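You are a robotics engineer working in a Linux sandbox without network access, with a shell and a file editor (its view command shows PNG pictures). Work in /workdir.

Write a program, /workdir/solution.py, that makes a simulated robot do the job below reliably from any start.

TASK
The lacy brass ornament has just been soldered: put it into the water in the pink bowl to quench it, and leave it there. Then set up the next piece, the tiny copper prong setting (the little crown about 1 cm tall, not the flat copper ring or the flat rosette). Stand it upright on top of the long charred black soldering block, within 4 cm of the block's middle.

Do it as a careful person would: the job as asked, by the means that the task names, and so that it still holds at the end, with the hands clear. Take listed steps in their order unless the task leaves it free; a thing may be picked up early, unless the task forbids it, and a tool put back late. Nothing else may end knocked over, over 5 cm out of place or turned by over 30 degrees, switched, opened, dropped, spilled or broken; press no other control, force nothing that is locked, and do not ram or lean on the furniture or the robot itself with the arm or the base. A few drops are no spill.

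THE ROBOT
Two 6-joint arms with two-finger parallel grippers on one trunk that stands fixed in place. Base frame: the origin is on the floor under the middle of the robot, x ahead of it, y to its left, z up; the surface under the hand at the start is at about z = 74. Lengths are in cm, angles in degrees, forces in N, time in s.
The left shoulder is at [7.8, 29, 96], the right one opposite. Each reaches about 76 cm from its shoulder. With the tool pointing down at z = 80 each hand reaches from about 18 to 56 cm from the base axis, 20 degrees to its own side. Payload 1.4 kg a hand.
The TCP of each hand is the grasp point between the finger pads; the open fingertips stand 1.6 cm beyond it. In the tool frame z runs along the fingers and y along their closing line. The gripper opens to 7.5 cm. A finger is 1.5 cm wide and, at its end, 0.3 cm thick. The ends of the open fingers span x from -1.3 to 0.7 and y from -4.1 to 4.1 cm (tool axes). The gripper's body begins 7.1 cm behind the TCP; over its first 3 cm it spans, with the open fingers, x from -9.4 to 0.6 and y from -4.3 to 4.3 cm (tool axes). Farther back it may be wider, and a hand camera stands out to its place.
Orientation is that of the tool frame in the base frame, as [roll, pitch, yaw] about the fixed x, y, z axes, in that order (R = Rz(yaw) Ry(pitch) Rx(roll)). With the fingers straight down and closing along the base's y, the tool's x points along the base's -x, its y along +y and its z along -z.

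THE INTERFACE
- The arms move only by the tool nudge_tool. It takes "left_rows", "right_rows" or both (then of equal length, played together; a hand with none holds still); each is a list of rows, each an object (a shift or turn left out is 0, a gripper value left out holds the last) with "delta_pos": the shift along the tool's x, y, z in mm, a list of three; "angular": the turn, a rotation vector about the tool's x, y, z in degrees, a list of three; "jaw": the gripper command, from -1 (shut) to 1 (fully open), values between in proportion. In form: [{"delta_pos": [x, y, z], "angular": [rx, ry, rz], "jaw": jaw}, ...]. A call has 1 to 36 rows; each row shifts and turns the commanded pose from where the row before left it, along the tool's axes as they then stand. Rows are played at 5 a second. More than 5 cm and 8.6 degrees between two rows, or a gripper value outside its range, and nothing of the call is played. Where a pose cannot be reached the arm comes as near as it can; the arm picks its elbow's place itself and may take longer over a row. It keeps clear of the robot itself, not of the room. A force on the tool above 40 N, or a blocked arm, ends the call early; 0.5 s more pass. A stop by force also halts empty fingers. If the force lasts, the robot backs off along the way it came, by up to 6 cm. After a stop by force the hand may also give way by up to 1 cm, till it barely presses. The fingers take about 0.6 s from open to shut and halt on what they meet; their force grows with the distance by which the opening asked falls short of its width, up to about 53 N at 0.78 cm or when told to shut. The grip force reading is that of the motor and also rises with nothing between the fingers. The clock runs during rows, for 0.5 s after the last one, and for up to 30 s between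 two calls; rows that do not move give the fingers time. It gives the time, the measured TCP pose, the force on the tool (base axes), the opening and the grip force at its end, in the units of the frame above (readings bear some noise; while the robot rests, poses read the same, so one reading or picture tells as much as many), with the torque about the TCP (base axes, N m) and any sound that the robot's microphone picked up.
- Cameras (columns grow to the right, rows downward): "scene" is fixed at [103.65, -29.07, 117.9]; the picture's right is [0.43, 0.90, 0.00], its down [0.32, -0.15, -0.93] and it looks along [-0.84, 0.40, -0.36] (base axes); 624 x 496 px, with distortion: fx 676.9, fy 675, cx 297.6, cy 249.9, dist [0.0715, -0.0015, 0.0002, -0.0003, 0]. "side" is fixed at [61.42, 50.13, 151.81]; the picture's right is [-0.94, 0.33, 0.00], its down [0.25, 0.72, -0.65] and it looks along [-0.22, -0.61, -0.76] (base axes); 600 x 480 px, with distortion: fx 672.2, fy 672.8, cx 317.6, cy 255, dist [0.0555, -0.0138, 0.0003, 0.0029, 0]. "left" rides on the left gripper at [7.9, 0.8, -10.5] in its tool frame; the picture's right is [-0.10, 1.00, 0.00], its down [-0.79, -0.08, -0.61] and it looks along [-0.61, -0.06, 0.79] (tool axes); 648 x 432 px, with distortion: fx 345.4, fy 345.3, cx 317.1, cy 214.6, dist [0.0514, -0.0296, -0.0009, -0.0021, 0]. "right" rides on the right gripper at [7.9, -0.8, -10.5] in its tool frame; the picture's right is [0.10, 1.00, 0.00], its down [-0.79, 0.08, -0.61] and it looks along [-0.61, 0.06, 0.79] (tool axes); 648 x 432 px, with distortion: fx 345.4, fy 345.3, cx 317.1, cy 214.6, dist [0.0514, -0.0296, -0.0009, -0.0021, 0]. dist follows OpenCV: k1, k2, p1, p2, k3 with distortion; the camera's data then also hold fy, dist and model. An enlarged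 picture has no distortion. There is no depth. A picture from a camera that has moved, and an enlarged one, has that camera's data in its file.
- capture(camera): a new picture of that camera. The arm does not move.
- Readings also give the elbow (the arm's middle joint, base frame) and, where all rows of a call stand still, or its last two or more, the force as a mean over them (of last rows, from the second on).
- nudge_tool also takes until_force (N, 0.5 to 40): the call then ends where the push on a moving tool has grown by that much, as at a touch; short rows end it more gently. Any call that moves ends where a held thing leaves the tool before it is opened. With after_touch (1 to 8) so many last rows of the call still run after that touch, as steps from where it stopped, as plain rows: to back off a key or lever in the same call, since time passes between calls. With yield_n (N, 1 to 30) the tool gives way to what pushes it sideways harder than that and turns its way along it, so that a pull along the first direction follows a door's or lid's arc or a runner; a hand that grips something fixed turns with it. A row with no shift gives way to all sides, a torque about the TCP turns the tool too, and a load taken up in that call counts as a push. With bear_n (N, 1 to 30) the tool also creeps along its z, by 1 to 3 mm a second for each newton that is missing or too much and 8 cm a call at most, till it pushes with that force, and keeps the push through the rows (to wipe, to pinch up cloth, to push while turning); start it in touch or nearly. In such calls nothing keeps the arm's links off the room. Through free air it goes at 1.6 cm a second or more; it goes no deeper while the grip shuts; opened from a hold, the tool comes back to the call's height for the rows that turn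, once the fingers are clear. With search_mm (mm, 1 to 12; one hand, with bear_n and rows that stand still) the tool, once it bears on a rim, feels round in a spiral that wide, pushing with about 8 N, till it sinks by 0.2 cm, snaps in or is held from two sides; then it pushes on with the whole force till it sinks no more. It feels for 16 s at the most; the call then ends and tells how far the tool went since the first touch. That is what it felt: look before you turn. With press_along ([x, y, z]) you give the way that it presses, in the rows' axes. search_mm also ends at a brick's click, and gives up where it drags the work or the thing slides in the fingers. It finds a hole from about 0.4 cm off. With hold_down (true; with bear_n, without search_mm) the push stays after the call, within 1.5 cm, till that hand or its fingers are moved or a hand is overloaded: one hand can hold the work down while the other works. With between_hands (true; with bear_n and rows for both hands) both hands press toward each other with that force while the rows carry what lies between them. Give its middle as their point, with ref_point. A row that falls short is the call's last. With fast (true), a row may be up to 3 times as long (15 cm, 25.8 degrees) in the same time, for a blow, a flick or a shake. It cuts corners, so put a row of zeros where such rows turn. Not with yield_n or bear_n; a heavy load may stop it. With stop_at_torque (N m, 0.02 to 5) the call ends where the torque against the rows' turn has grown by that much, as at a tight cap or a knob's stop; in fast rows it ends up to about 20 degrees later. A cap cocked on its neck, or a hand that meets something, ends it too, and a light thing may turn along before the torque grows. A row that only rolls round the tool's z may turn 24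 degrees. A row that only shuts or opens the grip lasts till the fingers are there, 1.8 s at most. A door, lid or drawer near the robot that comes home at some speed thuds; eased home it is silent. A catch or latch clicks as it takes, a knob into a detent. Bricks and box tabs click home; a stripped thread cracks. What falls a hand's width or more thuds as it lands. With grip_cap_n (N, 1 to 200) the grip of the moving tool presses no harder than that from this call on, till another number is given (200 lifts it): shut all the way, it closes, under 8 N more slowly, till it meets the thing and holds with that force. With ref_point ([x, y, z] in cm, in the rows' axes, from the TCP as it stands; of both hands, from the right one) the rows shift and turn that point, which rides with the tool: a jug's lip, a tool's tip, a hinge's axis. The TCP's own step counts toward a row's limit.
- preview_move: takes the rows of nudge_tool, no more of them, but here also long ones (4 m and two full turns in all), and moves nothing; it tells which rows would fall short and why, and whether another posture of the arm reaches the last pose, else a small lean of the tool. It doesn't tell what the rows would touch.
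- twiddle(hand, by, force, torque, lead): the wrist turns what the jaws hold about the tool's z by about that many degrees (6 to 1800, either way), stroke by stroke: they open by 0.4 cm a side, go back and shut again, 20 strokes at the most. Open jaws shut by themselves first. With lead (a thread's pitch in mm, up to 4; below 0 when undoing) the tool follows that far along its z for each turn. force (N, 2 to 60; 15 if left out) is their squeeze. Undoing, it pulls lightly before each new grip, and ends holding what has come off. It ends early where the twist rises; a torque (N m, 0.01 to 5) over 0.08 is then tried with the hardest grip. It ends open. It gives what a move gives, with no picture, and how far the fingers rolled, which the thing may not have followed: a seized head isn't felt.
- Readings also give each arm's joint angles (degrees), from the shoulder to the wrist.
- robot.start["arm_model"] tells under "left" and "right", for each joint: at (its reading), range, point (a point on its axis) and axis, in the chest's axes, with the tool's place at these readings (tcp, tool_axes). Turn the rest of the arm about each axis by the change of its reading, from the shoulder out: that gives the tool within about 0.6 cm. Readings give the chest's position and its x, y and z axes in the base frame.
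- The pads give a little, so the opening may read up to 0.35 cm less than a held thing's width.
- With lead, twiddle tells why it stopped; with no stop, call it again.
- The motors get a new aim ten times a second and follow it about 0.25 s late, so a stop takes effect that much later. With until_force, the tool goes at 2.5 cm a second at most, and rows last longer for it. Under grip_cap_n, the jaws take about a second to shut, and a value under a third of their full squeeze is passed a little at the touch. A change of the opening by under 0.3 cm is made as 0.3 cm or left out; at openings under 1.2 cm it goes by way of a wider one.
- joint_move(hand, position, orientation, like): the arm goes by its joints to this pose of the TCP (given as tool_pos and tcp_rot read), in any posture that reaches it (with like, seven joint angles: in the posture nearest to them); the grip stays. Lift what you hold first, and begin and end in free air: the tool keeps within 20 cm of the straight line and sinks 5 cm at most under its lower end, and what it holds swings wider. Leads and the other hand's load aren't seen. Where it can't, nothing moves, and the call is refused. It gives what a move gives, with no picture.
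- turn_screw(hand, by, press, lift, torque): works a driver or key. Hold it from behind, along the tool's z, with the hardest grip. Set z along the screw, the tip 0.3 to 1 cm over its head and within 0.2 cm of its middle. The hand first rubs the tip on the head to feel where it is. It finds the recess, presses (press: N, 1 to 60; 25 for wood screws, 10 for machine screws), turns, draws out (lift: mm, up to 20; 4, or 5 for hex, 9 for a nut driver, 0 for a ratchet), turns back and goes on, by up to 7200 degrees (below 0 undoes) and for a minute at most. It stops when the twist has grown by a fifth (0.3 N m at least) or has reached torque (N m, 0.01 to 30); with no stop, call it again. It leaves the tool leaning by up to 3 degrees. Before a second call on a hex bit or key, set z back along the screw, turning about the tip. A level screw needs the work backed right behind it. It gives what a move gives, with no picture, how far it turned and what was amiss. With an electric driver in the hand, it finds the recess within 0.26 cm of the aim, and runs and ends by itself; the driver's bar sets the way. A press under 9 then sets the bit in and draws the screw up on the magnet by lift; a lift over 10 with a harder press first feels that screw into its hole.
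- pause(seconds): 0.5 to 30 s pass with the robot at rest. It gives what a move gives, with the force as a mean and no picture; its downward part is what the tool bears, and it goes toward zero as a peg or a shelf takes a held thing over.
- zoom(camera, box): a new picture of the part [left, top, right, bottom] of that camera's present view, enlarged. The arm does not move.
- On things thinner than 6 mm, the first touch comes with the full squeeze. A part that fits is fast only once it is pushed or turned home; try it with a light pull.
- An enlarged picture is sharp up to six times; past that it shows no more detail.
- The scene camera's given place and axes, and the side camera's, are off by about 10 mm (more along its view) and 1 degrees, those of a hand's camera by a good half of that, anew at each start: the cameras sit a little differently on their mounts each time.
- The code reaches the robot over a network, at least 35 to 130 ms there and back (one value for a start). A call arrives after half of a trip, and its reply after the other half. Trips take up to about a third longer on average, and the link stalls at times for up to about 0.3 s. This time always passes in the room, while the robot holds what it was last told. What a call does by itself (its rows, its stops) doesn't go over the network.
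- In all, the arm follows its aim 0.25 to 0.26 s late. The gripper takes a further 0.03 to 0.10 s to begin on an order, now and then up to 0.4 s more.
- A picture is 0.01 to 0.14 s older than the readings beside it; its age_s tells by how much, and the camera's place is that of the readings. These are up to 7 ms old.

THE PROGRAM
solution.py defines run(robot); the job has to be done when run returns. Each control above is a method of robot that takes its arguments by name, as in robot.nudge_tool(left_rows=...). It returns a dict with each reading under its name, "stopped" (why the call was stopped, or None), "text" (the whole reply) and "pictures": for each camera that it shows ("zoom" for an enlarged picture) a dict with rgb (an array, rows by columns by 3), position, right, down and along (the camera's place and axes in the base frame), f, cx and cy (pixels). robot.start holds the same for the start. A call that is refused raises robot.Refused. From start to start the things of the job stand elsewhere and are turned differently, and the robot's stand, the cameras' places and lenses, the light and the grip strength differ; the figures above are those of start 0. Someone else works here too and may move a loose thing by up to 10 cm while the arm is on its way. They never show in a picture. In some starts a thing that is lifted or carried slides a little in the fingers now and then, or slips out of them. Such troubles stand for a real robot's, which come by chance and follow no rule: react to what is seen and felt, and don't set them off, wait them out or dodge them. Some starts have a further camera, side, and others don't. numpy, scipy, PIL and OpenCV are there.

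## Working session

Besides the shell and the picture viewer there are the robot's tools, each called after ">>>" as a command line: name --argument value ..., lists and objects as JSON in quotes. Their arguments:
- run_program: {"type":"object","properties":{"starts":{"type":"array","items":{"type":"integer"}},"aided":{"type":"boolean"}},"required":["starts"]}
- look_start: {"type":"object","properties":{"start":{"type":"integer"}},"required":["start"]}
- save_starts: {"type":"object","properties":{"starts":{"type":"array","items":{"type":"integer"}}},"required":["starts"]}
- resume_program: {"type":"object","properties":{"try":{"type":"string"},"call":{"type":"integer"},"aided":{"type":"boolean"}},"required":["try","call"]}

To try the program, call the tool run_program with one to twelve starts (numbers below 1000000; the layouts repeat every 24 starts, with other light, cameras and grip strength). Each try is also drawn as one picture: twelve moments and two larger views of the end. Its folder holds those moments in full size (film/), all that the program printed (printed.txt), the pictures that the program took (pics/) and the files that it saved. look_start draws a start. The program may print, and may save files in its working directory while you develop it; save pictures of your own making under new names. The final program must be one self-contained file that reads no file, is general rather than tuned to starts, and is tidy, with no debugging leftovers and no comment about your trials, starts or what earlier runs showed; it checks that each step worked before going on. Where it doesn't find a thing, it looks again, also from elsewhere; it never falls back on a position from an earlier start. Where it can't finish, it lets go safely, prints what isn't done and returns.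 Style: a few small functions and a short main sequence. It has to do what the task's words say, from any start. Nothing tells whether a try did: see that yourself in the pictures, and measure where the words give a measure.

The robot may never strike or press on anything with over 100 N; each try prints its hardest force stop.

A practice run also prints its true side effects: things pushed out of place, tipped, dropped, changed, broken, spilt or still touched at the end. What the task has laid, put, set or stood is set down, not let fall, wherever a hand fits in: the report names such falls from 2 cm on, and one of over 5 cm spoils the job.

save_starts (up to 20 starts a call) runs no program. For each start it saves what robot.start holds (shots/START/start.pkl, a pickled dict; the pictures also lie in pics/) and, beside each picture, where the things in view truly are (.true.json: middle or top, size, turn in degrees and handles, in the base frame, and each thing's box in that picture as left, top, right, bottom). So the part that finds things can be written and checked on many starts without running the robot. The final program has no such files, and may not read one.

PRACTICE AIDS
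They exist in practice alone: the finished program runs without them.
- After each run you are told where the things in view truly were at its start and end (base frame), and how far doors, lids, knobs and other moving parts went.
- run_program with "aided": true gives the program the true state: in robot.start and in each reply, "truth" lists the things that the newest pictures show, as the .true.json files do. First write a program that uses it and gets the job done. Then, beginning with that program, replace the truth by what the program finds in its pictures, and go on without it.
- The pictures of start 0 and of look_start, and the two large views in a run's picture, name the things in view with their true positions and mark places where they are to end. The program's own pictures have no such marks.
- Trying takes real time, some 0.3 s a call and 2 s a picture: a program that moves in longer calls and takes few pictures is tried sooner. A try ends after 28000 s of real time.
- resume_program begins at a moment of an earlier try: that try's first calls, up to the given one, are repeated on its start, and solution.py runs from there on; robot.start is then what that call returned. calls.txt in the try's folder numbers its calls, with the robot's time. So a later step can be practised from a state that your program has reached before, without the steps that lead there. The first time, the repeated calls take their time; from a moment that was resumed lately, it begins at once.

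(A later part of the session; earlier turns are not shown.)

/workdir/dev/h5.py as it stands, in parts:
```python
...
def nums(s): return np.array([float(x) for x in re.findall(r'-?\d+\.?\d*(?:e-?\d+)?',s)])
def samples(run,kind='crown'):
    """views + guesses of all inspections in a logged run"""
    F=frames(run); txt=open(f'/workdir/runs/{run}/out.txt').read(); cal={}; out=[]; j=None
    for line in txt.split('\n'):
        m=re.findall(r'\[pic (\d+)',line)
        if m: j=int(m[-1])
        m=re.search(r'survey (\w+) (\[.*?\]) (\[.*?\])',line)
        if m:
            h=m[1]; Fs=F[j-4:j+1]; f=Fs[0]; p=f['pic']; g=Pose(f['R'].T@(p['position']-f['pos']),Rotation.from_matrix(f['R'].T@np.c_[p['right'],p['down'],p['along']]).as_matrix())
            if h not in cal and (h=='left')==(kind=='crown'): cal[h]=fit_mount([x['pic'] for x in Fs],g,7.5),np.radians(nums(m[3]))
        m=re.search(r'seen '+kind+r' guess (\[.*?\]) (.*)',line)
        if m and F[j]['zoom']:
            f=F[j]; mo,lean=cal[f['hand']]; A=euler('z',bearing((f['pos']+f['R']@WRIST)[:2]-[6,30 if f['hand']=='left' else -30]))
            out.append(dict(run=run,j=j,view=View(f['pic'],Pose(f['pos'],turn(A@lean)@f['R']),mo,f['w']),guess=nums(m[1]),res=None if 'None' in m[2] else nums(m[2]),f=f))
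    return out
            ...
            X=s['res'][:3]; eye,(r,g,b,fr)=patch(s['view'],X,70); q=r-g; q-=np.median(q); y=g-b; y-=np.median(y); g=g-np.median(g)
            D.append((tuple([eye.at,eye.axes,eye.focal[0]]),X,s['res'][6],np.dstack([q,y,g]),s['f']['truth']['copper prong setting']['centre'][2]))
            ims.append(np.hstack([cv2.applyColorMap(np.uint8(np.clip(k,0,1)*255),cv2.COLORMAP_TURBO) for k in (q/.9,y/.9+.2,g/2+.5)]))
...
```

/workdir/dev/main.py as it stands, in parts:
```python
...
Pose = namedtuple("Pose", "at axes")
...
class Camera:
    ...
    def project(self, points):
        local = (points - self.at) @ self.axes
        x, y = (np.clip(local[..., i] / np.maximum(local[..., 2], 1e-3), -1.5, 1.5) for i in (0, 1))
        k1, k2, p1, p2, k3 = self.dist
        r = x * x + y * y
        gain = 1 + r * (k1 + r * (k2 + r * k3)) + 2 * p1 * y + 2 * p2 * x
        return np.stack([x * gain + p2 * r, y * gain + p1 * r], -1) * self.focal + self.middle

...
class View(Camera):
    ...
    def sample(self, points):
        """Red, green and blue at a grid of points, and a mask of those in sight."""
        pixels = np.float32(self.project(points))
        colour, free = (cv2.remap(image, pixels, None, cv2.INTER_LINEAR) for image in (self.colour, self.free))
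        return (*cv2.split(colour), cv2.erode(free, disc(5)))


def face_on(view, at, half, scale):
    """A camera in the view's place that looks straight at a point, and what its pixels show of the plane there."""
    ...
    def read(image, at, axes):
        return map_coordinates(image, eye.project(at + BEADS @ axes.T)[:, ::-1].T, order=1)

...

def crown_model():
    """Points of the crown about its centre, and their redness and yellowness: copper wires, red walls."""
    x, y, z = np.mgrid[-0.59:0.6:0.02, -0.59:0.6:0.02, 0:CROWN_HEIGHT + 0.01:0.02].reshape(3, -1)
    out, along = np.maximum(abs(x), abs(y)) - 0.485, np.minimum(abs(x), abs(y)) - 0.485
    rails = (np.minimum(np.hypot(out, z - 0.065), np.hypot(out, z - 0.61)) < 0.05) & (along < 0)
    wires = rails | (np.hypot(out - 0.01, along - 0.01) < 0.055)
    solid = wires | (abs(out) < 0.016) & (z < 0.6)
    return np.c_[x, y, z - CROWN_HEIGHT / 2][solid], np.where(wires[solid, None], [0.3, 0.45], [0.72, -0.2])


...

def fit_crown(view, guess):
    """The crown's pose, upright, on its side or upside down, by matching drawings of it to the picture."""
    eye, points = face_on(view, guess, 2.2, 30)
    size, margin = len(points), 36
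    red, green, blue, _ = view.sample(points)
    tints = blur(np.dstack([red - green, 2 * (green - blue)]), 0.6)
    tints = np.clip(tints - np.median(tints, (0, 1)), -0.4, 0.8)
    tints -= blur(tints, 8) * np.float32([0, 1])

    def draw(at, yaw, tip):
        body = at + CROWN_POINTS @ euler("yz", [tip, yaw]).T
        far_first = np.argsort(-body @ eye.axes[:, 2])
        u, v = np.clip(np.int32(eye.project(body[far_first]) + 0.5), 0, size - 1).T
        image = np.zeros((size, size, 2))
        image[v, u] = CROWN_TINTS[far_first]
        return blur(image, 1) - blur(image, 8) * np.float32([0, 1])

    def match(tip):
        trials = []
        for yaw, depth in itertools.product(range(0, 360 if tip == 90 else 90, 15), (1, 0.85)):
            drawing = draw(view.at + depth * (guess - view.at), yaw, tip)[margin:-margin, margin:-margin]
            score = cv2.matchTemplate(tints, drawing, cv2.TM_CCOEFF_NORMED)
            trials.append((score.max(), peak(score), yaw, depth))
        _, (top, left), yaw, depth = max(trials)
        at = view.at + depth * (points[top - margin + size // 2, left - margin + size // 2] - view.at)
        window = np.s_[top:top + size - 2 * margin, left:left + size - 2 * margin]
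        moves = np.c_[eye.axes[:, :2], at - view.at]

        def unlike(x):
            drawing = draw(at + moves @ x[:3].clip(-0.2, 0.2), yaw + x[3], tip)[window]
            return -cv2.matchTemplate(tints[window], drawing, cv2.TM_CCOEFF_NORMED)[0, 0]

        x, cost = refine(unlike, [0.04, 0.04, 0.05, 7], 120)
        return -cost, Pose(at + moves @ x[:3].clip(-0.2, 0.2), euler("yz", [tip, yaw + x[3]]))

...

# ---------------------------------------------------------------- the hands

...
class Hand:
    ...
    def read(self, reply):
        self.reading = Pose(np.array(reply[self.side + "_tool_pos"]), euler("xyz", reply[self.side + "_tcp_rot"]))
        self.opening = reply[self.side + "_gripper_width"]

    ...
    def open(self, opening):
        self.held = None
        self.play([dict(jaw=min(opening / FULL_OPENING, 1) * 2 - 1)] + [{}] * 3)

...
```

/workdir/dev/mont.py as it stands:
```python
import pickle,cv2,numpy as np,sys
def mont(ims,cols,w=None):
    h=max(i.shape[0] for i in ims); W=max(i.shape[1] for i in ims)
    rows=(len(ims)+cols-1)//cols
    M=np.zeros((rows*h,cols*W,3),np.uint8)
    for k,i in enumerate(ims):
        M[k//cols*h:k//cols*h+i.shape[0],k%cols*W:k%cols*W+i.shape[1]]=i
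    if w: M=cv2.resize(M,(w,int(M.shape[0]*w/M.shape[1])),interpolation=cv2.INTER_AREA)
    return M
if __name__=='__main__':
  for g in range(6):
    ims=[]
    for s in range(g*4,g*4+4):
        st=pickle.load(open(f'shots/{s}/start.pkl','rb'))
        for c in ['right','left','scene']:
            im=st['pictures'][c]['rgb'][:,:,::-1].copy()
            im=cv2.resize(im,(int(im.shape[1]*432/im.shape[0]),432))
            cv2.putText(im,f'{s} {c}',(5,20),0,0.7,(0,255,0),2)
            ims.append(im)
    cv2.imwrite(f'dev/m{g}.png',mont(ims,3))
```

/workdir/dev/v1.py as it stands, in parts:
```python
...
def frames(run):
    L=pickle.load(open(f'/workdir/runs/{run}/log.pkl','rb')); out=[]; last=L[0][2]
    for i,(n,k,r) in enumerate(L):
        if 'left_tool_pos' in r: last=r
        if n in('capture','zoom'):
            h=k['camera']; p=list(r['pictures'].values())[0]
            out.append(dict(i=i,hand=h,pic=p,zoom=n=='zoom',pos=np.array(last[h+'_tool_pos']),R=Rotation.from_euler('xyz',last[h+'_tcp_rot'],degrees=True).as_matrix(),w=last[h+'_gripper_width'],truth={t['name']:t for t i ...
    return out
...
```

```bash
cd /workdir && cat > dev/h10.py <<'E'
import sys,re
from h5 import *
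for run in sys.argv[1:]:
    F=frames(run); print('==',run); sc=''; on=False
    for line in open(f'/workdir/runs/{run}/out.txt'):
        m=re.findall(r'\[pic (\d+)',line)
        if m: j=int(m[-1])
        line=re.sub(r'\[pic.*?\]','',line).strip()
        if 'drop at' in line: on=True
        if not on: continue
        if line.startswith('crown ['): sc=line[6:]
        elif line.startswith('seen crown'):
            t=F[j].get('truth',{}).get('copper prong setting')
            g=nums(line)
            if t and np.linalg.norm(g[:2]-t['centre'][:2])<4: print(j,sc,'None' if 'None' in line else f"{g[3:6]} rel {g[6:9]} {g[9]} n {g[10:13]}",'T',t['centre'],t['yaw'],t.get('tilt'))
            elif 'None' not in line: print(j,'FALSE?',sc,g)
        elif re.match('choose|grip|!|STOP',line): print('   ',re.sub(' +',' ',line))
E
cd dev; python3 h10.py 012_start17 012_start19 012_start18 012_start20 | cut -c1-150; python3 h10.py 012_start21 | head -14 | cut -c1-150
```

```text
== 012_start17
    ! drop at [48.78 16.74 81.55] 0.035171549745806205
    ! dropped on purpose
20 [0.92 0.7  0.86] [52.14 13.43 73.7 ] rel [ 18.53   3.04 -22.59] 42.0 n [0. 0. 1.] T [51.9, 12.8, 74.4] -50.0 0
    choose [ 0.14 312. 10. ] 1.6 crowding 0.0
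21 [0.94 0.64 0.89] [51.75 13.22 74.26] rel [ 0.55 -0.82 -8.04] 42.0 n [0. 0. 1.] T [51.9, 12.8, 74.4] -50.0 0
22 [0.94 0.73 0.89] [51.77 13.24 74.29] rel [-0.29  0.07 -4.01] 41.0 n [0. 0. 1.] T [51.9, 12.8, 74.4] -50.0 0
23 [0.95 0.83 0.9 ] [51.84 13.16 74.1 ] rel [-0.19  0.01 -2.36] 42.0 n [0. 0. 1.] T [51.9, 12.8, 74.4] -50.0 0
24 [0.96 0.91 0.9 ] [51.75 13.08 74.19] rel [-0.11  0.01 -0.25] 42.0 n [0. 0. 1.] T [51.9, 12.8, 74.4] -50.0 0
    grip 1.06
    choose [ 0. -39.9 10. ] 0.0 crowding 0.0
34 [0.83 0.51 0.81] [33.75  6.97 77.28] rel [  0.04  -3.18 -18.94] 48.0 n [0. 0. 1.] T [33.5, 6.7, 77.8] -41.0 0
== 012_start19
    ! drop at [50.66 7.56 81.3 ] 0.3386492852134905
    ! dropped on purpose
20 [0.9  0.79 0.88] [55.84 10.27 74.35] rel [ 21.97   0.16 -21.96] 22.0 n [0. 0. 1.] T [55.7, 9.7, 74.4] -156.0 180
    choose [ 4.06 292. 20. ] 6.4 crowding 0.0
21 [0.92 0.79 0.9 ] [55.84  9.94 74.35] rel [ 0.5  -1.6  -7.68] 25.0 n [0. 0. 1.] T [55.7, 9.7, 74.4] -156.0 180
22 [0.93 0.9  0.92] [55.7   9.8  74.48] rel [-0.07 -0.01 -3.41] 25.0 n [0. 0. 1.] T [55.7, 9.7, 74.4] -156.0 180
23 [0.93 0.93 0.92] [55.66  9.9  74.51] rel [-0.12  0.17 -2.1 ] 26.0 n [0. 0. 1.] T [55.7, 9.7, 74.4] -156.0 180
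24 [0.94 0.85 0.92] [55.73  9.91 74.54] rel [0.01 0.18 0.02] 25.0 n [0. 0. 1.] T [55.7, 9.7, 74.4] -156.0 180
    grip 1.09
    choose [ 0. -45.27 20. ] 0.0 crowding 0.0
34 [0.85 0.59 0.84] [33.47  2.24 78.02] rel [ -0.27  -7.96 -18.09] 45.0 n [0. 0. 1.] T [33.3, 1.7, 77.8] -135.0 180
== 012_start18
    ! drop at [47.88 11.23 81.35] 0.2798674552590437
    ! dropped on purpose
20 [0.89 0.94 0.89] [52.07 12.48 74.57] rel [ 18.4    2.33 -21.63] 13.0 n [0.98 0.22 0.  ] T [52.3, 12.2, 74.6] 12.0 90
    choose [39.3 12. 10. ] 40.9 crowding 0.0
21 [0.73 0.95 0.77] [51.94 12.36 74.79] rel [ 0.63  0.46 -7.73] -167.0 n [-0.97 -0.23  0.  ] T [52.3, 12.2, 74.6] 12.0 90
22 [0.47 0.52 0.51] None T [55.7, 13.4, 74.6] -119.0 90
    ! the crown has moved
30 [0.9  0.93 0.88] [57.39 14.53 75.02] rel [ 23.78   4.17 -21.04] 23.0 n [0.92 0.38 0.  ] T [58.2, 14.3, 74.6] -157.0 90
    choose [51.16 24. 20. ] 53.2 crowding 0.0
31 [0.91 0.95 0.89] [58.31 14.42 74.52] rel [ 2.04  0.59 -8.04] 23.0 n [0.92 0.39 0.  ] T [58.2, 14.3, 74.6] -157.0 90
32 [0.95 0.94 0.9 ] [58.15 14.41 74.7 ] rel [ 0.09  0.08 -3.63] 22.0 n [0. 0. 1.] T [58.2, 14.3, 74.6] -157.0 90
33 [0.91 0.94 0.87] [58.4  14.48 74.41] rel [ 0.09  0.01 -2.31] 23.0 n [0.92 0.4  0.  ] T [58.2, 14.3, 74.6] -157.0 90
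34 [0.75 0.94 0.74] [58.37 14.49 74.33] rel [-0.15  0.08 -0.23] 22.0 n [0.92 0.38 0.  ] T [58.2, 14.3, 74.6] -157.0 90
    grip 1.08
    choose [ 65. -45.61 45. ] 65.0 crowding 0.0
44 [0.62 0.93 0.69] [34.1   1.17 78.7 ] rel [  0.46  -9.25 -17.58] -44.0 n [ 0.72 -0.7   0.  ] T [34.4, 0.7, 77.9] -80.0 90
    choose [ 32.62 316. -10. ] 32.7 crowding 0.0
45 [0.36 0.93 0.45] [34.16  1.24 78.22] rel [-0.38  0.25 -7.01] -43.0 n [ 0.73 -0.69  0.  ] T [34.4, 0.7, 77.9] -80.0 90
46 [0.46 0.93 0.41] [34.19  1.24 78.17] rel [-0.05  0.16 -3.83] -44.0 n [ 0.72 -0.69  0.  ] T [34.4, 0.7, 77.9] -80.0 90
47 [0.44 0.94 0.59] [34.22  1.29 78.28] rel [ 0.03  0.26 -2.01] -44.0 n [ 0.72 -0.69  0.  ] T [34.4, 0.7, 77.9] -80.0 90
48 [0.56 0.92 0.64] [33.9   1.6  78.68] rel [-0.32  0.38  0.5 ] -225.0 n [-0.71  0.7   0.  ] T [34.4, 0.7, 77.9] -60.0 90
49 [0.58 0.93 0.68] [33.95  1.59 78.56] rel [-0.08  0.05  0.43] -225.0 n [-0.71  0.7   0.  ] T [34.4, 0.7, 77.9] -62.0 90
50 [0.66 0.93 0.72] [33.91  1.59 78.53] rel [-0.11  0.06  0.43] -224.0 n [-0.72  0.7   0.  ] T [34.4, 0.7, 77.9] -62.0 90
51 [0.68 0.94 0.73] [33.91  1.52 78.48] rel [-0.07  0.01  0.45] -225.0 n [-0.71  0.7   0.  ] T [34.4, 0.7, 77.9] -62.0 90
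    grip 1.1
    choose [ 75. -105.53 -25. ] 78.0 crowding 0.0
61 [0.5  0.9  0.54] [33.58  1.15 78.33] rel [ -0.07  -9.2  -18.  ] -104.0 n [-0.23 -0.97  0.  ] T [33.7, 0.8, 77.9] -83.0 90
    choose [ 30.11 256. -20. ] 33.0 crowding 0.0
62 [0.29 0.96 0.33] [33.89  1.74 78.52] rel [ 0.51  1.65 -6.14] -106.0 n [-0.28 -0.96  0.  ] T [33.7, 0.8, 77.9] -83.0 90
63 [0.37 0.95 0.4 ] [33.85  1.67 78.25] rel [ 0.05 -0.1  -3.64] -105.0 n [-0.25 -0.97  0.  ] T [33.7, 0.8, 77.9] -83.0 90
64 [0.37 0.95 0.45] [33.81  1.73 78.39] rel [ 0.02 -0.04 -1.96] -105.0 n [-0.26 -0.96  0.  ] T [33.7, 0.8, 77.9] -83.0 90
65 [0.38 0.91 0.36] [33.87  1.84 78.68] rel [-0.08  0.07  0.46] -105.0 n [-0.26 -0.97  0.  ] T [33.7, 0.9, 77.9] -60.0 90
66 [0.38 0.93 0.46] [33.8   1.77 78.42] rel [-0.07 -0.07  0.21] -106.0 n [-0.27 -0.96  0.  ] T [33.7, 0.9, 77.9] -90.0 90
67 [0.38 0.93 0.41] [33.82  1.82 78.5 ] rel [-0.05  0.07  0.3 ] -106.0 n [-0.28 -0.96  0.  ] T [33.7, 0.9, 77.9] -91.0 90
68 [0.38 0.94 0.4 ] [33.84  1.82 78.33] rel [-0.02  0.03  0.12] -106.0 n [-0.27 -0.96  0.  ] T [33.7, 0.9, 77.9] -88.0 90
    grip 1.1
    choose [ 25. -45.55 45. ] 25.0 crowding 0.0
78 [0.88 0.62 0.86] [34.67  0.71 77.05] rel [  0.87  -9.77 -19.23] 45.0 n [0. 0. 1.] T [34.4, 0.7, 77.8] 135.0 0
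== 012_start20
    ! drop at [48.53 9.78 81.38] 0.507669440802709
    ! dropped on purpose
20 [0.91 0.94 0.89] [53.56  9.8  75.29] rel [ 19.71  -0.61 -20.96] -173.0 n [-0.99 -0.12  0.  ] T [54.2, 10.9, 74.6] -82.0 90
    choose [32.16 8. 35. ] 33.7 crowding 0.0
21 [0.8  0.95 0.77] [53.61  9.99 75.85] rel [ 2.27  0.99 -6.36] -171.0 n [-0.99 -0.15  0.  ] T [54.2, 10.9, 74.6] -82.0 90
22 [0.74 0.95 0.71] [53.69 10.04 75.71] rel [ 0.18 -0.05 -3.82] -172.0 n [-0.99 -0.14  0.  ] T [54.2, 10.9, 74.6] -82.0 90
23 [0.59 0.95 0.56] [53.69 10.07 75.71] rel [-0.02 -0.02 -1.84] -171.0 n [-0.99 -0.15  0.  ] T [54.2, 10.9, 74.6] -82.0 90
24 [0.54 0.93 0.53] [53.78 10.06 75.52] rel [ 0.02  0.01 -0.24] -173.0 n [-0.99 -0.12  0.  ] T [54.2, 10.9, 74.6] -82.0 90
    grip 1.07
    choose [ 30. -96.81 -25. ] 33.0 crowding 0.0
34 [0.89 0.64 0.89] [39.4   5.6  77.77] rel [  5.58  -4.86 -18.5 ] 81.0 n [ 0.  0. -1.] T [39.4, 6.7, 77.8] 173.0 180
    choose [ 91.5 352. 45. ] 92.9 crowding 0.0
35 [0.93 0.74 0.95] [38.88  5.2  79.06] rel [ 1.3  -0.18 -5.27] -7.0 n [ 0. -0. -1.] T [39.4, 6.7, 77.8] 173.0 180
36 [0.91 0.7  0.93] [38.93  5.43 79.06] rel [-0.04  0.37 -3.83] 82.0 n [ 0.  0. -1.] T [39.4, 6.7, 77.8] 173.0 180
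37 [0.9  0.75 0.93] [38.91  5.43 79.08] rel [-0.15  0.02 -2.09] 82.0 n [ 0.  0. -1.] T [39.4, 6.7, 77.8] 173.0 180
38 [0.9  0.74 0.93] [38.79  5.28 79.06] rel [-0.77  0.3  -0.47] 76.0 n [ 0.  0. -1.] T [39.4, 6.7, 77.8] 173.0 180
39 [0.9  0.7  0.94] [38.86  5.32 79.07] rel [-0.56  0.56 -0.52] 76.0 n [ 0.  0. -1.] T [39.4, 6.7, 77.8] 173.0 180
40 [0.9  0.7  0.96] [38.96  5.37 79.13] rel [-0.42  0.5  -0.58] 78.0 n [ 0.  0. -1.] T [39.4, 6.7, 77.8] 173.0 180
41 [0.88 0.69 0.95] [38.94  5.36 79.17] rel [-0.68  0.62 -0.61] 77.0 n [ 0.  0. -1.] T [39.4, 6.7, 77.8] 173.0 180
    ! the fingers do not get to the crown
48 [0.9  0.64 0.9 ] [39.59  5.43 77.29] rel [  5.74  -4.87 -19.12] 81.0 n [ 0.  0. -1.] T [39.4, 6.7, 77.8] 173.0 180
    choose [ 91.41 352. 45. ] 93.9 crowding 0.03
49 [0.89 0.69 0.95] [38.7   5.32 79.15] rel [ 0.66 -0.08 -4.75] -8.0 n [ 0. -0. -1.] T [39.4, 6.7, 77.8] 173.0 180
50 [0.91 0.69 0.93] [38.65  5.34 79.15] rel [-0.02  0.07 -3.75] 81.0 n [ 0.  0. -1.] T [39.4, 6.7, 77.8] 173.0 180
51 [0.91 0.74 0.93] [38.73  5.34 79.06] rel [ 0.03  0.19 -2.22] 78.0 n [ 0.  0. -1.] T [39.4, 6.7, 77.8] 173.0 180
52 [0.9  0.74 0.94] [38.8   5.47 79.09] rel [-0.59  0.48 -0.45] 79.0 n [ 0.  0. -1.] T [39.4, 6.7, 77.8] 173.0 180
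53 [0.9  0.69 0.94] [38.75  5.45 79.11] rel [-0.79  0.58 -0.48] 78.0 n [ 0.  0. -1.] T [39.4, 6.7, 77.8] 173.0 180
54 [0.9  0.69 0.95] [38.53  5.44 79.21] rel [-0.59  0.45 -0.51] 77.0 n [ 0.  0. -1.] T [39.4, 6.7, 77.8] 173.0 180
55 [0.89 0.67 0.94] [38.71  5.35 79.19] rel [-0.33  0.33 -0.58] 77.0 n [ 0.  0. -1.] T [39.4, 6.7, 77.8] 173.0 180
    grip 1.07
    choose [110. -97. -25.] 113.0 crowding 0.0
65 [0.5  0.96 0.55] [39.3   5.84 78.17] rel [  5.56  -4.42 -18.09] 84.0 n [0.11 0.99 0.  ] T [39.4, 7.0, 77.9] -81.0 90
    choose [ 28.58 264. 45. ] 31.6 crowding 0.0
66 [0.62 0.97 0.61] [39.1   6.41 78.48] rel [-0.35 -1.2  -5.8 ] 83.0 n [0.12 0.99 0.  ] T [39.4, 7.0, 77.9] -81.0 90
67 [0.56 0.96 0.56] [39.12  6.33 78.45] rel [-0.   -0.07 -3.74] 83.0 n [0.12 0.99 0.  ] T [39.4, 7.0, 77.9] -81.0 90
68 [0.52 0.94 0.5 ] [39.14  6.32 78.38] rel [ 0.11 -0.12 -2.14] 84.0 n [0.11 0.99 0.  ] T [39.4, 7.0, 77.9] -81.0 90
69 [0.38 0.8  0.36] [39.12  6.3  78.35] rel [-0.07  0.55 -0.34] 83.0 n [0.13 0.99 0.  ] T [39.4, 7.0, 77.9] -86.0 90
70 [0.36 0.79 0.34] [39.13  6.35 78.41] rel [-0.4   0.79 -0.42] 82.0 n [0.13 0.99 0.  ] T [39.4, 7.0, 77.9] -86.0 90
71 [0.35 0.75 0.32] [39.13  6.31 78.5 ] rel [-0.3   0.43 -0.5 ] 82.0 n [0.14 0.99 0.  ] T [39.4, 6.9, 77.9] -84.0 90
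72 [0.33 0.74 0.31] [39.17  6.35 78.48] rel [-0.45  0.64 -0.55] 83.0 n [0.12 0.99 0.  ] T [39.5, 6.9, 77.9] -85.0 90
    grip 1.07
    choose [ 20. -96.91 -25. ] 23.0 crowding 0.0
82 [0.93 0.64 0.91] [39.36  5.9  77.74] rel [  5.51  -4.58 -18.48] 81.0 n [0. 0. 1.] T [39.2, 6.9, 77.8] -98.0 0
== 012_start21
    ! drop at [54.62 0.73 81.61] 0.040035641650717775
    ! dropped on purpose
48 FALSE? [0.62 0.71 0.66] [ 49.75  -8.38  74.45  53.49 -12.74  69.45  14.94 -29.76 -26.07  -4.     1.    -0.07   0.  ]
    choose [116.26 316. 40. ] 187.8 crowding 1.78
    ! the crown has moved
75 FALSE? [0.63 0.72 0.66] [ 49.5   -8.12  74.45  52.55 -11.62  70.44  14.02 -28.58 -25.12  -3.     1.    -0.05   0.  ]
    choose [108.06 320. 35. ] 226.2 crowding 2.95
    ! the crown has moved
102 FALSE? [0.62 0.72 0.65] [ 49.62  -8.12  74.45  52.23 -11.02  71.13  13.77 -27.96 -24.41  -2.     1.    -0.03   0.  ]
    choose [ 92.54 336. 35. ] 211.5 crowding 2.95
    ! the crown has moved
129 FALSE? [0.61 0.71 0.66] [ 49.62  -8.25  74.45  53.24 -12.44  69.64  14.66 -29.36 -26.    -2.     1.    -0.04   0.  ]
    choose [118.13 316. 40. ] 195.6 crowding 1.94
```

```bash
cd /workdir/dev && cat > mkset.py <<'E'
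import sys,glob,os,pickle
from h5 import *
D=pickle.load(open('cset.pkl','rb')) if os.path.exists('cset.pkl') else []
have={d['run'] for d in D}
for run in sys.argv[1:]:
    if run in have: continue
    neg=0
    for s in samples(run):
        t=s['f'].get('truth',{}).get('copper prong setting'); v=s['view']
        eye,points=face_on(v,s['guess'],2.2,30); col=np.dstack(v.sample(points)).astype(np.float32)
        pos=False
        if t: u=eye.project(np.array(t['centre'])); pos=abs(u-66).max()<50
        if s['res'] is not None and t and np.linalg.norm(s['res'][:2]-t['centre'][:2])<2.5: pos=True
        if not pos:
            neg+=1
            if neg>8 and s['res'] is None: continue
        D.append(dict(run=run,j=s['j'],at=v.at,axes=v.axes,guess=s['guess'],col=col,pos=pos,t=t,res=s['res']))
pickle.dump(D,open('cset.pkl','wb')); print(len(D),sum(d['pos'] for d in D))
E
python3 mkset.py 008_start2 009_start1 009_start4 009_start5 009_start6 011_start9 012_start17 012_start18 012_start19 012_start20 012_start21
cat > h11.py <<'E'
import pickle
from main import *
from mont import mont
D=pickle.load(open('cset.pkl','rb')); ims=[]
for d in D:
    if d['pos'] and (d['run'],d['j']) in [('012_start19',j) for j in (20,21,22,23,24,34)]+[('012_start20',j) for j in (20,21,34,35,38,82)]+[('012_start18',j) for j in (20,21,30,32,44,48)]+[('012_start17',j) for j in (20,21,22,23,24,34)]:
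        c=d['col'][...,:3]; im=np.uint8(np.clip((np.exp(c-np.median(c[...,1]))*90),0,255))[...,::-1]
        im=cv2.resize(im,None,fx=2,fy=2,interpolation=cv2.INTER_CUBIC); cv2.putText(im,f"{d['run'][-2:]} {d['j']} t{d['t']['tilt']}",(2,14),0,.5,(0,255,0)); ims.append(im)
cv2.imwrite('a.png',mont(ims,6))
E
python3 h11.py
```

```text
173 138
```

View /workdir/dev/a.png

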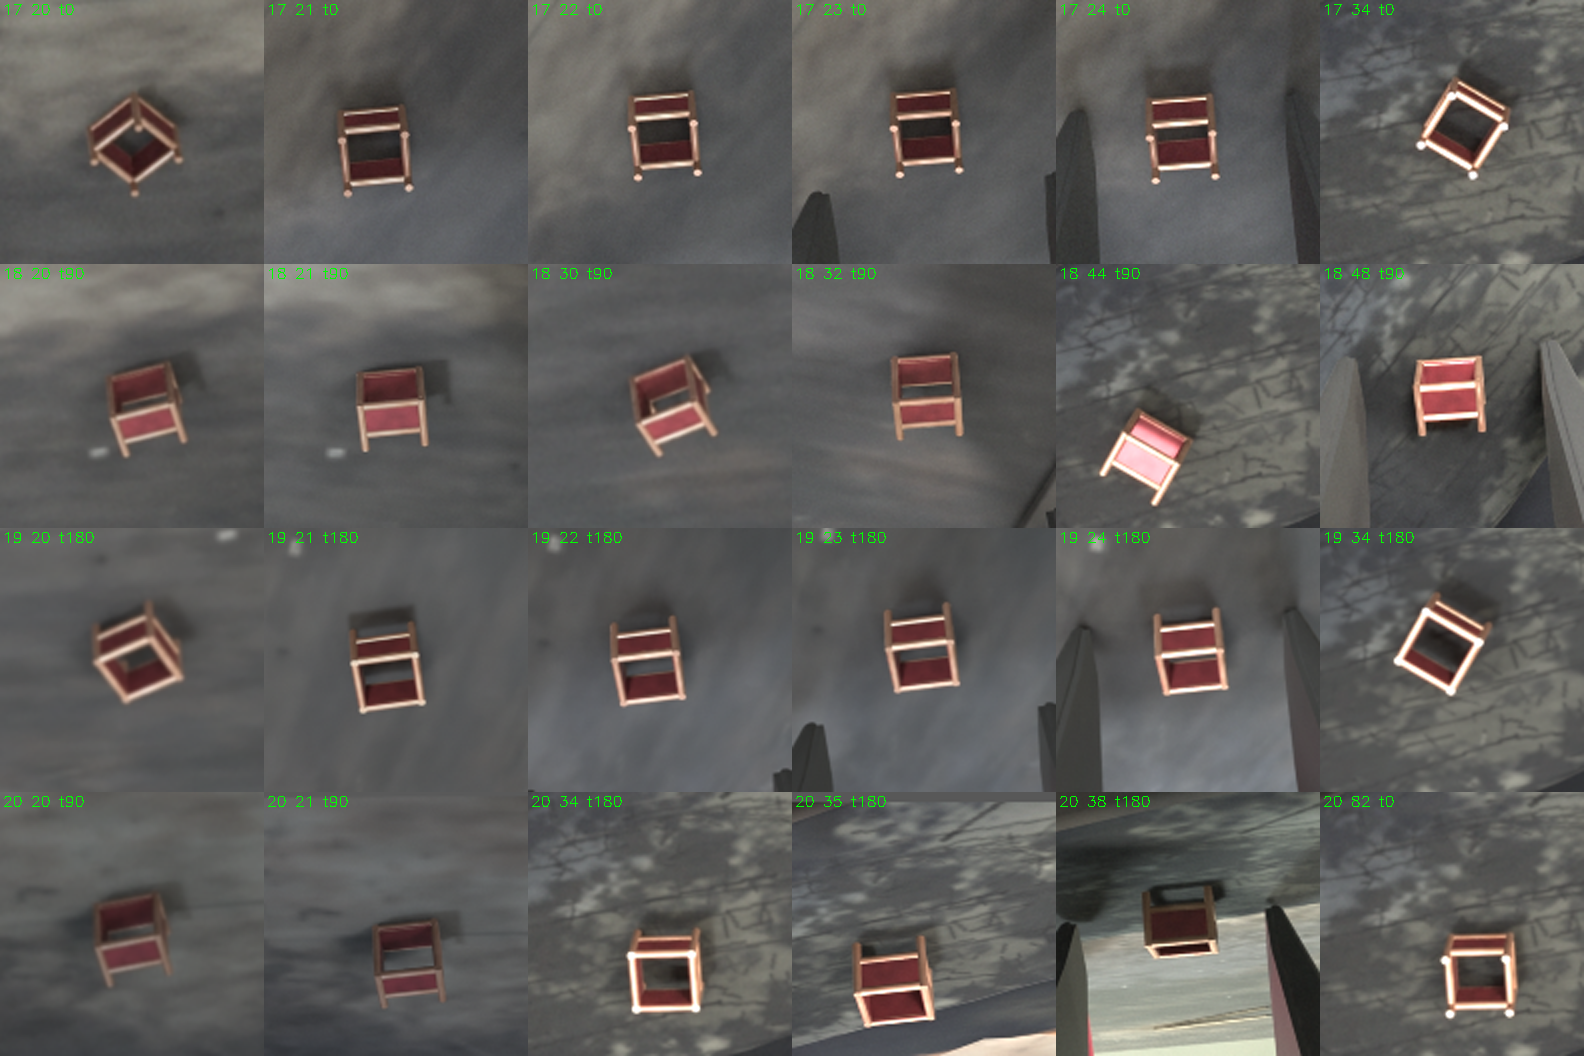

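```bash
cd /workdir/dev && cat > h12.py <<'E'
import pickle,re,inspect as I
import main
from main import *
from mont import mont
np.set_printoptions(precision=3,suppress=True,linewidth=200)
D=pickle.load(open('cset.pkl','rb'))
class V:
    def __init__(s,d): s.at,s.axes,s.col=d['at'],d['axes'],d['col']
    def sample(s,p): return cv2.split(s.col)
if __name__=='__main__':
    src=open('main.py').read(); src=src[src.index('def fit_crown('):src.index('# ---------------------------------------------------------------- the hands')]
    src=src.replace("        return -cost, Pose(","        OUT.append((tints[window],draw(at + moves @ x[:3], yaw + x[3], tip)[window],x))\n        return -cost, Pose(")
    main.OUT=OUT=[]; exec(src,main.__dict__); ims=[]
    for d in D:
        if (d['run'],d['j']) in [('012_start19',22),('012_start20',21),('012_start17',22)]:
            OUT.clear(); main.fit_crown(V(d),d['guess'])
            for c in (0,1):
                row=[OUT[0][0]]+[o[1] for o in OUT]+[o[0]-o[1] for o in OUT]
                ims+=[cv2.resize(cv2.applyColorMap(np.uint8(np.clip(k[...,c]/1.2+.33,0,1)*255),cv2.COLORMAP_TURBO),None,fx=3,fy=3) for k in row]
            print([o[2] for o in OUT])
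    cv2.imwrite('a.png',mont(ims,7))
E
python3 h12.py
```

```text
   crown [0.943 0.734 0.885]
[array([-0.007, -0.014,  0.007, -2.719]), array([ 0.007, -0.014, -0.078, -3.253]), array([-0.002,  0.005,  0.024, -4.285])]
   crown [0.932 0.9   0.915]
[array([-0.   , -0.008,  0.004, -4.944]), array([ 0.004, -0.006, -0.016, -4.392]), array([-0.027,  0.013,  0.02 , -5.359])]
   crown [0.795 0.949 0.769]
[array([ 0.003, -0.007,  0.056,  5.86 ]), array([ 0.014, -0.009, -0.024, -6.348]), array([-0.02 ,  0.01 ,  0.075,  4.758])]
```

View /workdir/dev/a.png

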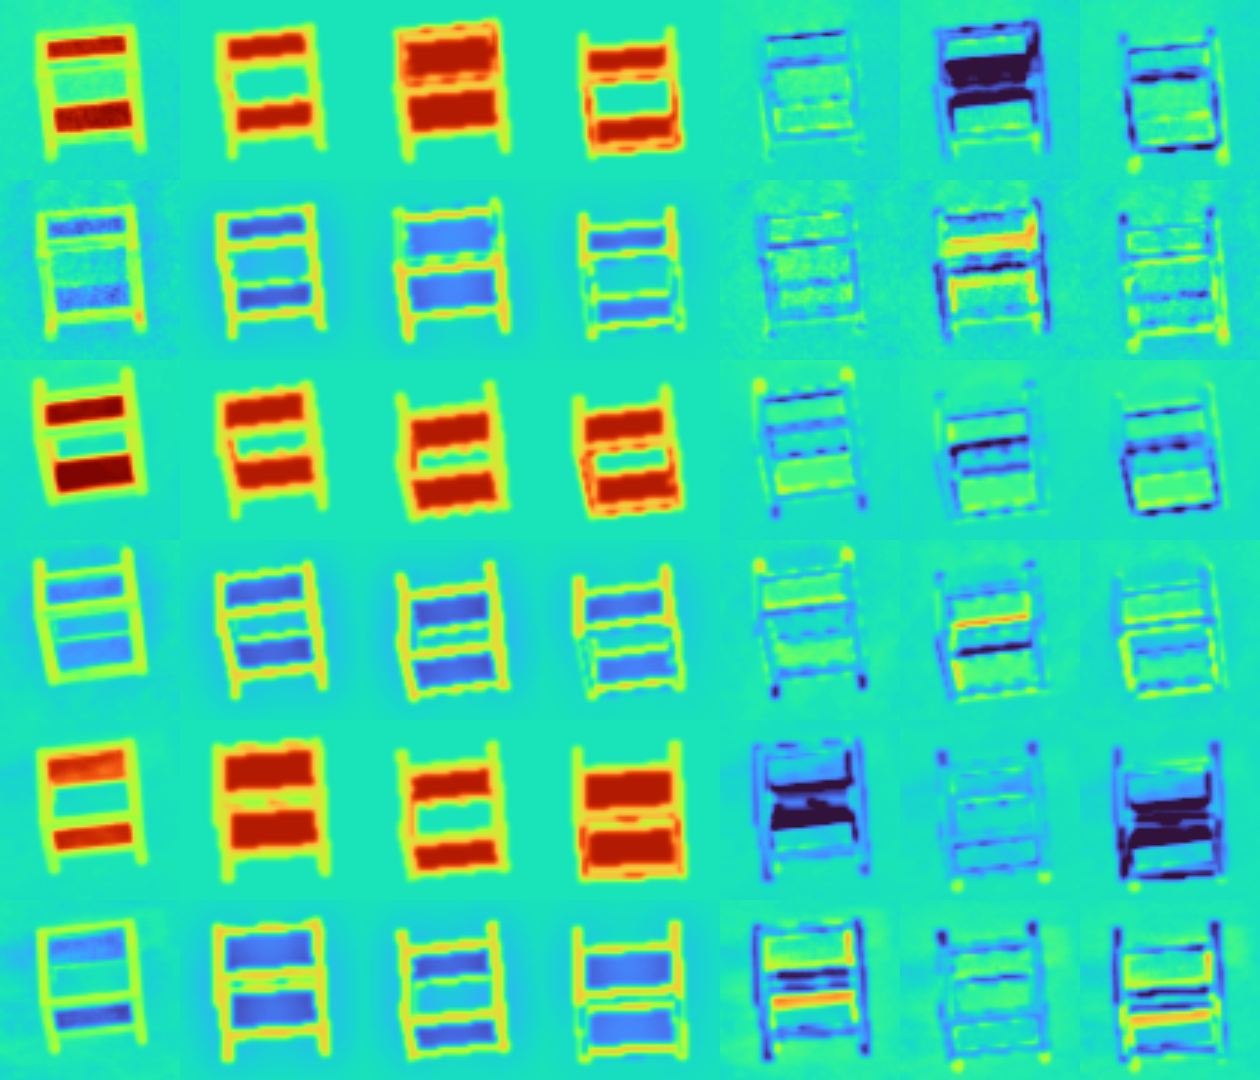

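```bash
cd /workdir/dev && sed -i 's/solid = wires | (abs(out) < 0.016) \& (z < 0.6)/solid = wires | (abs(out) < 0.016) \& (0.07 < z) \& (z < 0.6)/' main.py && cat > h13.py <<'E'
import sys,io,contextlib,multiprocessing as mp
from h12 import *
from h5 import nums
def job(a):
    i,reps=a; d=D[i]
    src=open('main.py').read(); src=src[src.index('def crown_model('):src.index('# ---------------------------------------------------------------- the hands')]
    for x,y in reps: assert x in src,x; src=src.replace(x,y)
    if getattr(job,'k',None)!=reps: exec(src,main.__dict__); job.k=reps
    o=io.StringIO()
    with contextlib.redirect_stdout(o): P=main.fit_crown(V(d),d['guess'])
    return nums(o.getvalue()),P
def ev(reps,verbose=False,sub=1):
    idx=[i for i,d in enumerate(D) if not d['pos'] or d['t']['tilt']>5 or i%sub==0]
    with mp.Pool(2) as p: R=p.map(job,[(i,reps) for i in idx],chunksize=8)
    M={0:[],90:[],180:[]}; neg=[]; pos=[]
    for i,(s,P) in zip(idx,R):
        d=D[i]
        if not d['pos']: neg.append(s[:3].max()); continue
        t=d['t']['tilt']; k=0 if t<20 else 2 if t>160 else 1
        pos.append(s[:3].max()); m=s[k]-np.delete(s[:3],k); M[k*90].append(m)
        if verbose and (m.min()<.015 or k==1): print(d['run'][-7:],d['j'],t,s,P and P.axes[:,2].round(1),round(d['at'][2]-d['t']['centre'][2]))
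    for k in M: m=np.array(M[k]); print(k,len(m),'min',m.min(0),'p10',np.percentile(m,10,axis=0),'med',np.median(m,0))
    print('neg',np.sort(neg)[-5:],'pos',np.sort(pos)[:6],np.median(pos).round(3),flush=True)
if __name__=='__main__':
    cv2.setNumThreads(0); ev([],True)
E
OMP_NUM_THREADS=1 timeout 550 python3 h13.py
```

```text
_start2 31 0 [0.92 0.77 0.91] [0. 0. 1.] 15
_start2 47 0 [0.86 0.65 0.86] [0. 0. 1.] 30
_start1 28 0 [0.94 0.87 0.93] [0. 0. 1.] 15
_start1 29 0 [0.94 0.93 0.93] [0. 0. 1.] 11
_start1 41 0 [0.88 0.55 0.87] [0. 0. 1.] 29
_start4 38 0 [0.93 0.77 0.92] [0. 0. 1.] 33
_start4 39 0 [0.94 0.7  0.93] [0. 0. 1.] 18
_start4 52 0 [0.82 0.52 0.83] [ 0.  0. -1.] 30
_start5 43 0 [0.83 0.65 0.83] [0. 0. 1.] 29
_start6 28 0 [0.92 0.58 0.91] [0. 0. 1.] 17
_start6 29 0 [0.92 0.7  0.91] [0. 0. 1.] 13
_start6 30 0 [0.91 0.8  0.9 ] [0. 0. 1.] 11
_start6 31 0 [0.93 0.89 0.92] [0. 0. 1.] 10
_start6 41 0 [0.85 0.57 0.85] [ 0.  0. -1.] 29
_start9 40 0 [0.93 0.92 0.91] [0. 0. 1.] 32
_start9 68 0 [0.88 0.66 0.87] [0. 0. 1.] 29
start17 8 0 [0.93 0.64 0.92] [0. 0. 1.] 18
start17 10 0 [0.95 0.87 0.94] [0. 0. 1.] 12
start17 11 0 [0.95 0.93 0.94] [0. 0. 1.] 10
start17 21 0 [0.94 0.66 0.93] [0. 0. 1.] 18
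start17 22 0 [0.94 0.74 0.93] [0. 0. 1.] 14
start17 23 0 [0.95 0.86 0.94] [0. 0. 1.] 12
start17 34 0 [0.82 0.51 0.83] [ 0.  0. -1.] 29
start18 20 90 [0.89 0.96 0.88] [1.  0.2 0. ] 33
start18 21 90 [0.72 0.97 0.7 ] [1.  0.2 0. ] 19
start18 30 90 [0.9  0.95 0.89] [0.9 0.4 0. ] 33
start18 31 90 [0.91 0.96 0.89] [0.9 0.4 0. ] 17
start18 32 90 [0.95 0.96 0.94] [0.9 0.4 0. ] 13
start18 33 90 [0.91 0.97 0.9 ] [0.9 0.4 0. ] 11
start18 34 90 [0.75 0.96 0.74] [0.9 0.4 0. ] 9
start18 44 90 [0.62 0.94 0.61] [ 0.7 -0.7  0. ] 30
start18 45 90 [0.39 0.94 0.35] [ 0.7 -0.7  0. ] 21
start18 46 90 [0.49 0.94 0.37] [ 0.7 -0.7  0. ] 18
start18 47 90 [0.44 0.95 0.43] [ 0.7 -0.7  0. ] 16
start18 48 90 [0.56 0.93 0.56] [ 0.7 -0.7  0. ] 14
start18 49 90 [0.59 0.95 0.62] [ 0.7 -0.7  0. ] 14
start18 50 90 [0.65 0.95 0.64] [ 0.7 -0.7  0. ] 14
start18 51 90 [0.68 0.95 0.66] [ 0.7 -0.7  0. ] 13
start18 61 90 [0.51 0.91 0.5 ] [-0.2 -1.   0. ] 30
start18 62 90 [0.28 0.96 0.31] [-0.3 -1.   0. ] 22
start18 63 90 [0.37 0.96 0.39] [-0.3 -1.   0. ] 19
start18 64 90 [0.38 0.95 0.35] [-0.3 -1.   0. ] 17
start18 65 90 [0.38 0.92 0.38] [-0.3 -1.   0. ] 15
start18 66 90 [0.37 0.94 0.38] [-0.3 -1.   0. ] 15
start18 67 90 [0.46 0.94 0.37] [-0.3 -1.   0. ] 15
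start18 68 90 [0.45 0.95 0.39] [-0.3 -1.   0. ] 15
start18 78 0 [0.89 0.61 0.88] [0. 0. 1.] 30
start19 21 180 [0.92 0.78 0.93] [ 0.  0. -1.] 16
start19 22 180 [0.94 0.9  0.95] [ 0.  0. -1.] 12
start19 23 180 [0.94 0.94 0.95] [ 0.  0. -1.] 10
start19 24 180 [0.94 0.84 0.95] [ 0.  0. -1.] 8
start19 34 180 [0.85 0.57 0.86] [ 0.  0. -1.] 29
start20 9 0 [0.95 0.91 0.94] [0. 0. 1.] 12
start20 10 0 [0.95 0.93 0.94] [0. 0. 1.] 11
start20 20 90 [0.91 0.96 0.9 ] [1.  0.1 0. ] 32
start20 21 90 [0.8  0.96 0.79] [1.  0.2 0. ] 13
start20 22 90 [0.73 0.96 0.73] [1.  0.1 0. ] 10
start20 23 90 [0.58 0.95 0.57] [-1.  -0.1  0. ] 8
start20 24 90 [0.54 0.93 0.51] [-1.  -0.1  0. ] 6
start20 34 180 [0.9  0.64 0.91] [ 0.  0. -1.] 29
start20 65 90 [0.48 0.96 0.48] [0.1 1.  0. ] 29
start20 66 90 [0.62 0.96 0.63] [0.1 1.  0. ] 9
start20 67 90 [0.55 0.96 0.55] [0.1 1.  0. ] 7
start20 68 90 [0.51 0.94 0.49] [0.1 1.  0. ] 6
start20 69 90 [0.38 0.8  0.36] [0.1 1.  0. ] 3
start20 70 90 [0.37 0.79 0.35] [0.1 1.  0. ] 3
start20 71 90 [0.34 0.76 0.33] [0.1 1.  0. ] 3
start20 72 90 [0.34 0.74 0.31] [0.1 1.  0. ] 3
start20 82 0 [0.93 0.63 0.93] [0. 0. 1.] 29
0 80 min [ 0.01 -0.01] p10 [0.03 0.01] med [0.18 0.02]
90 36 min [0.01 0.02] p10 [0.05 0.07] med [0.4  0.41]
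180 22 min [0.01 0.01] p10 [0.01 0.11] med [0.02 0.25]
neg [0.68 0.68 0.68 0.68 0.68] pos [0.74 0.76 0.79 0.8  0.83 0.83] 0.94
```

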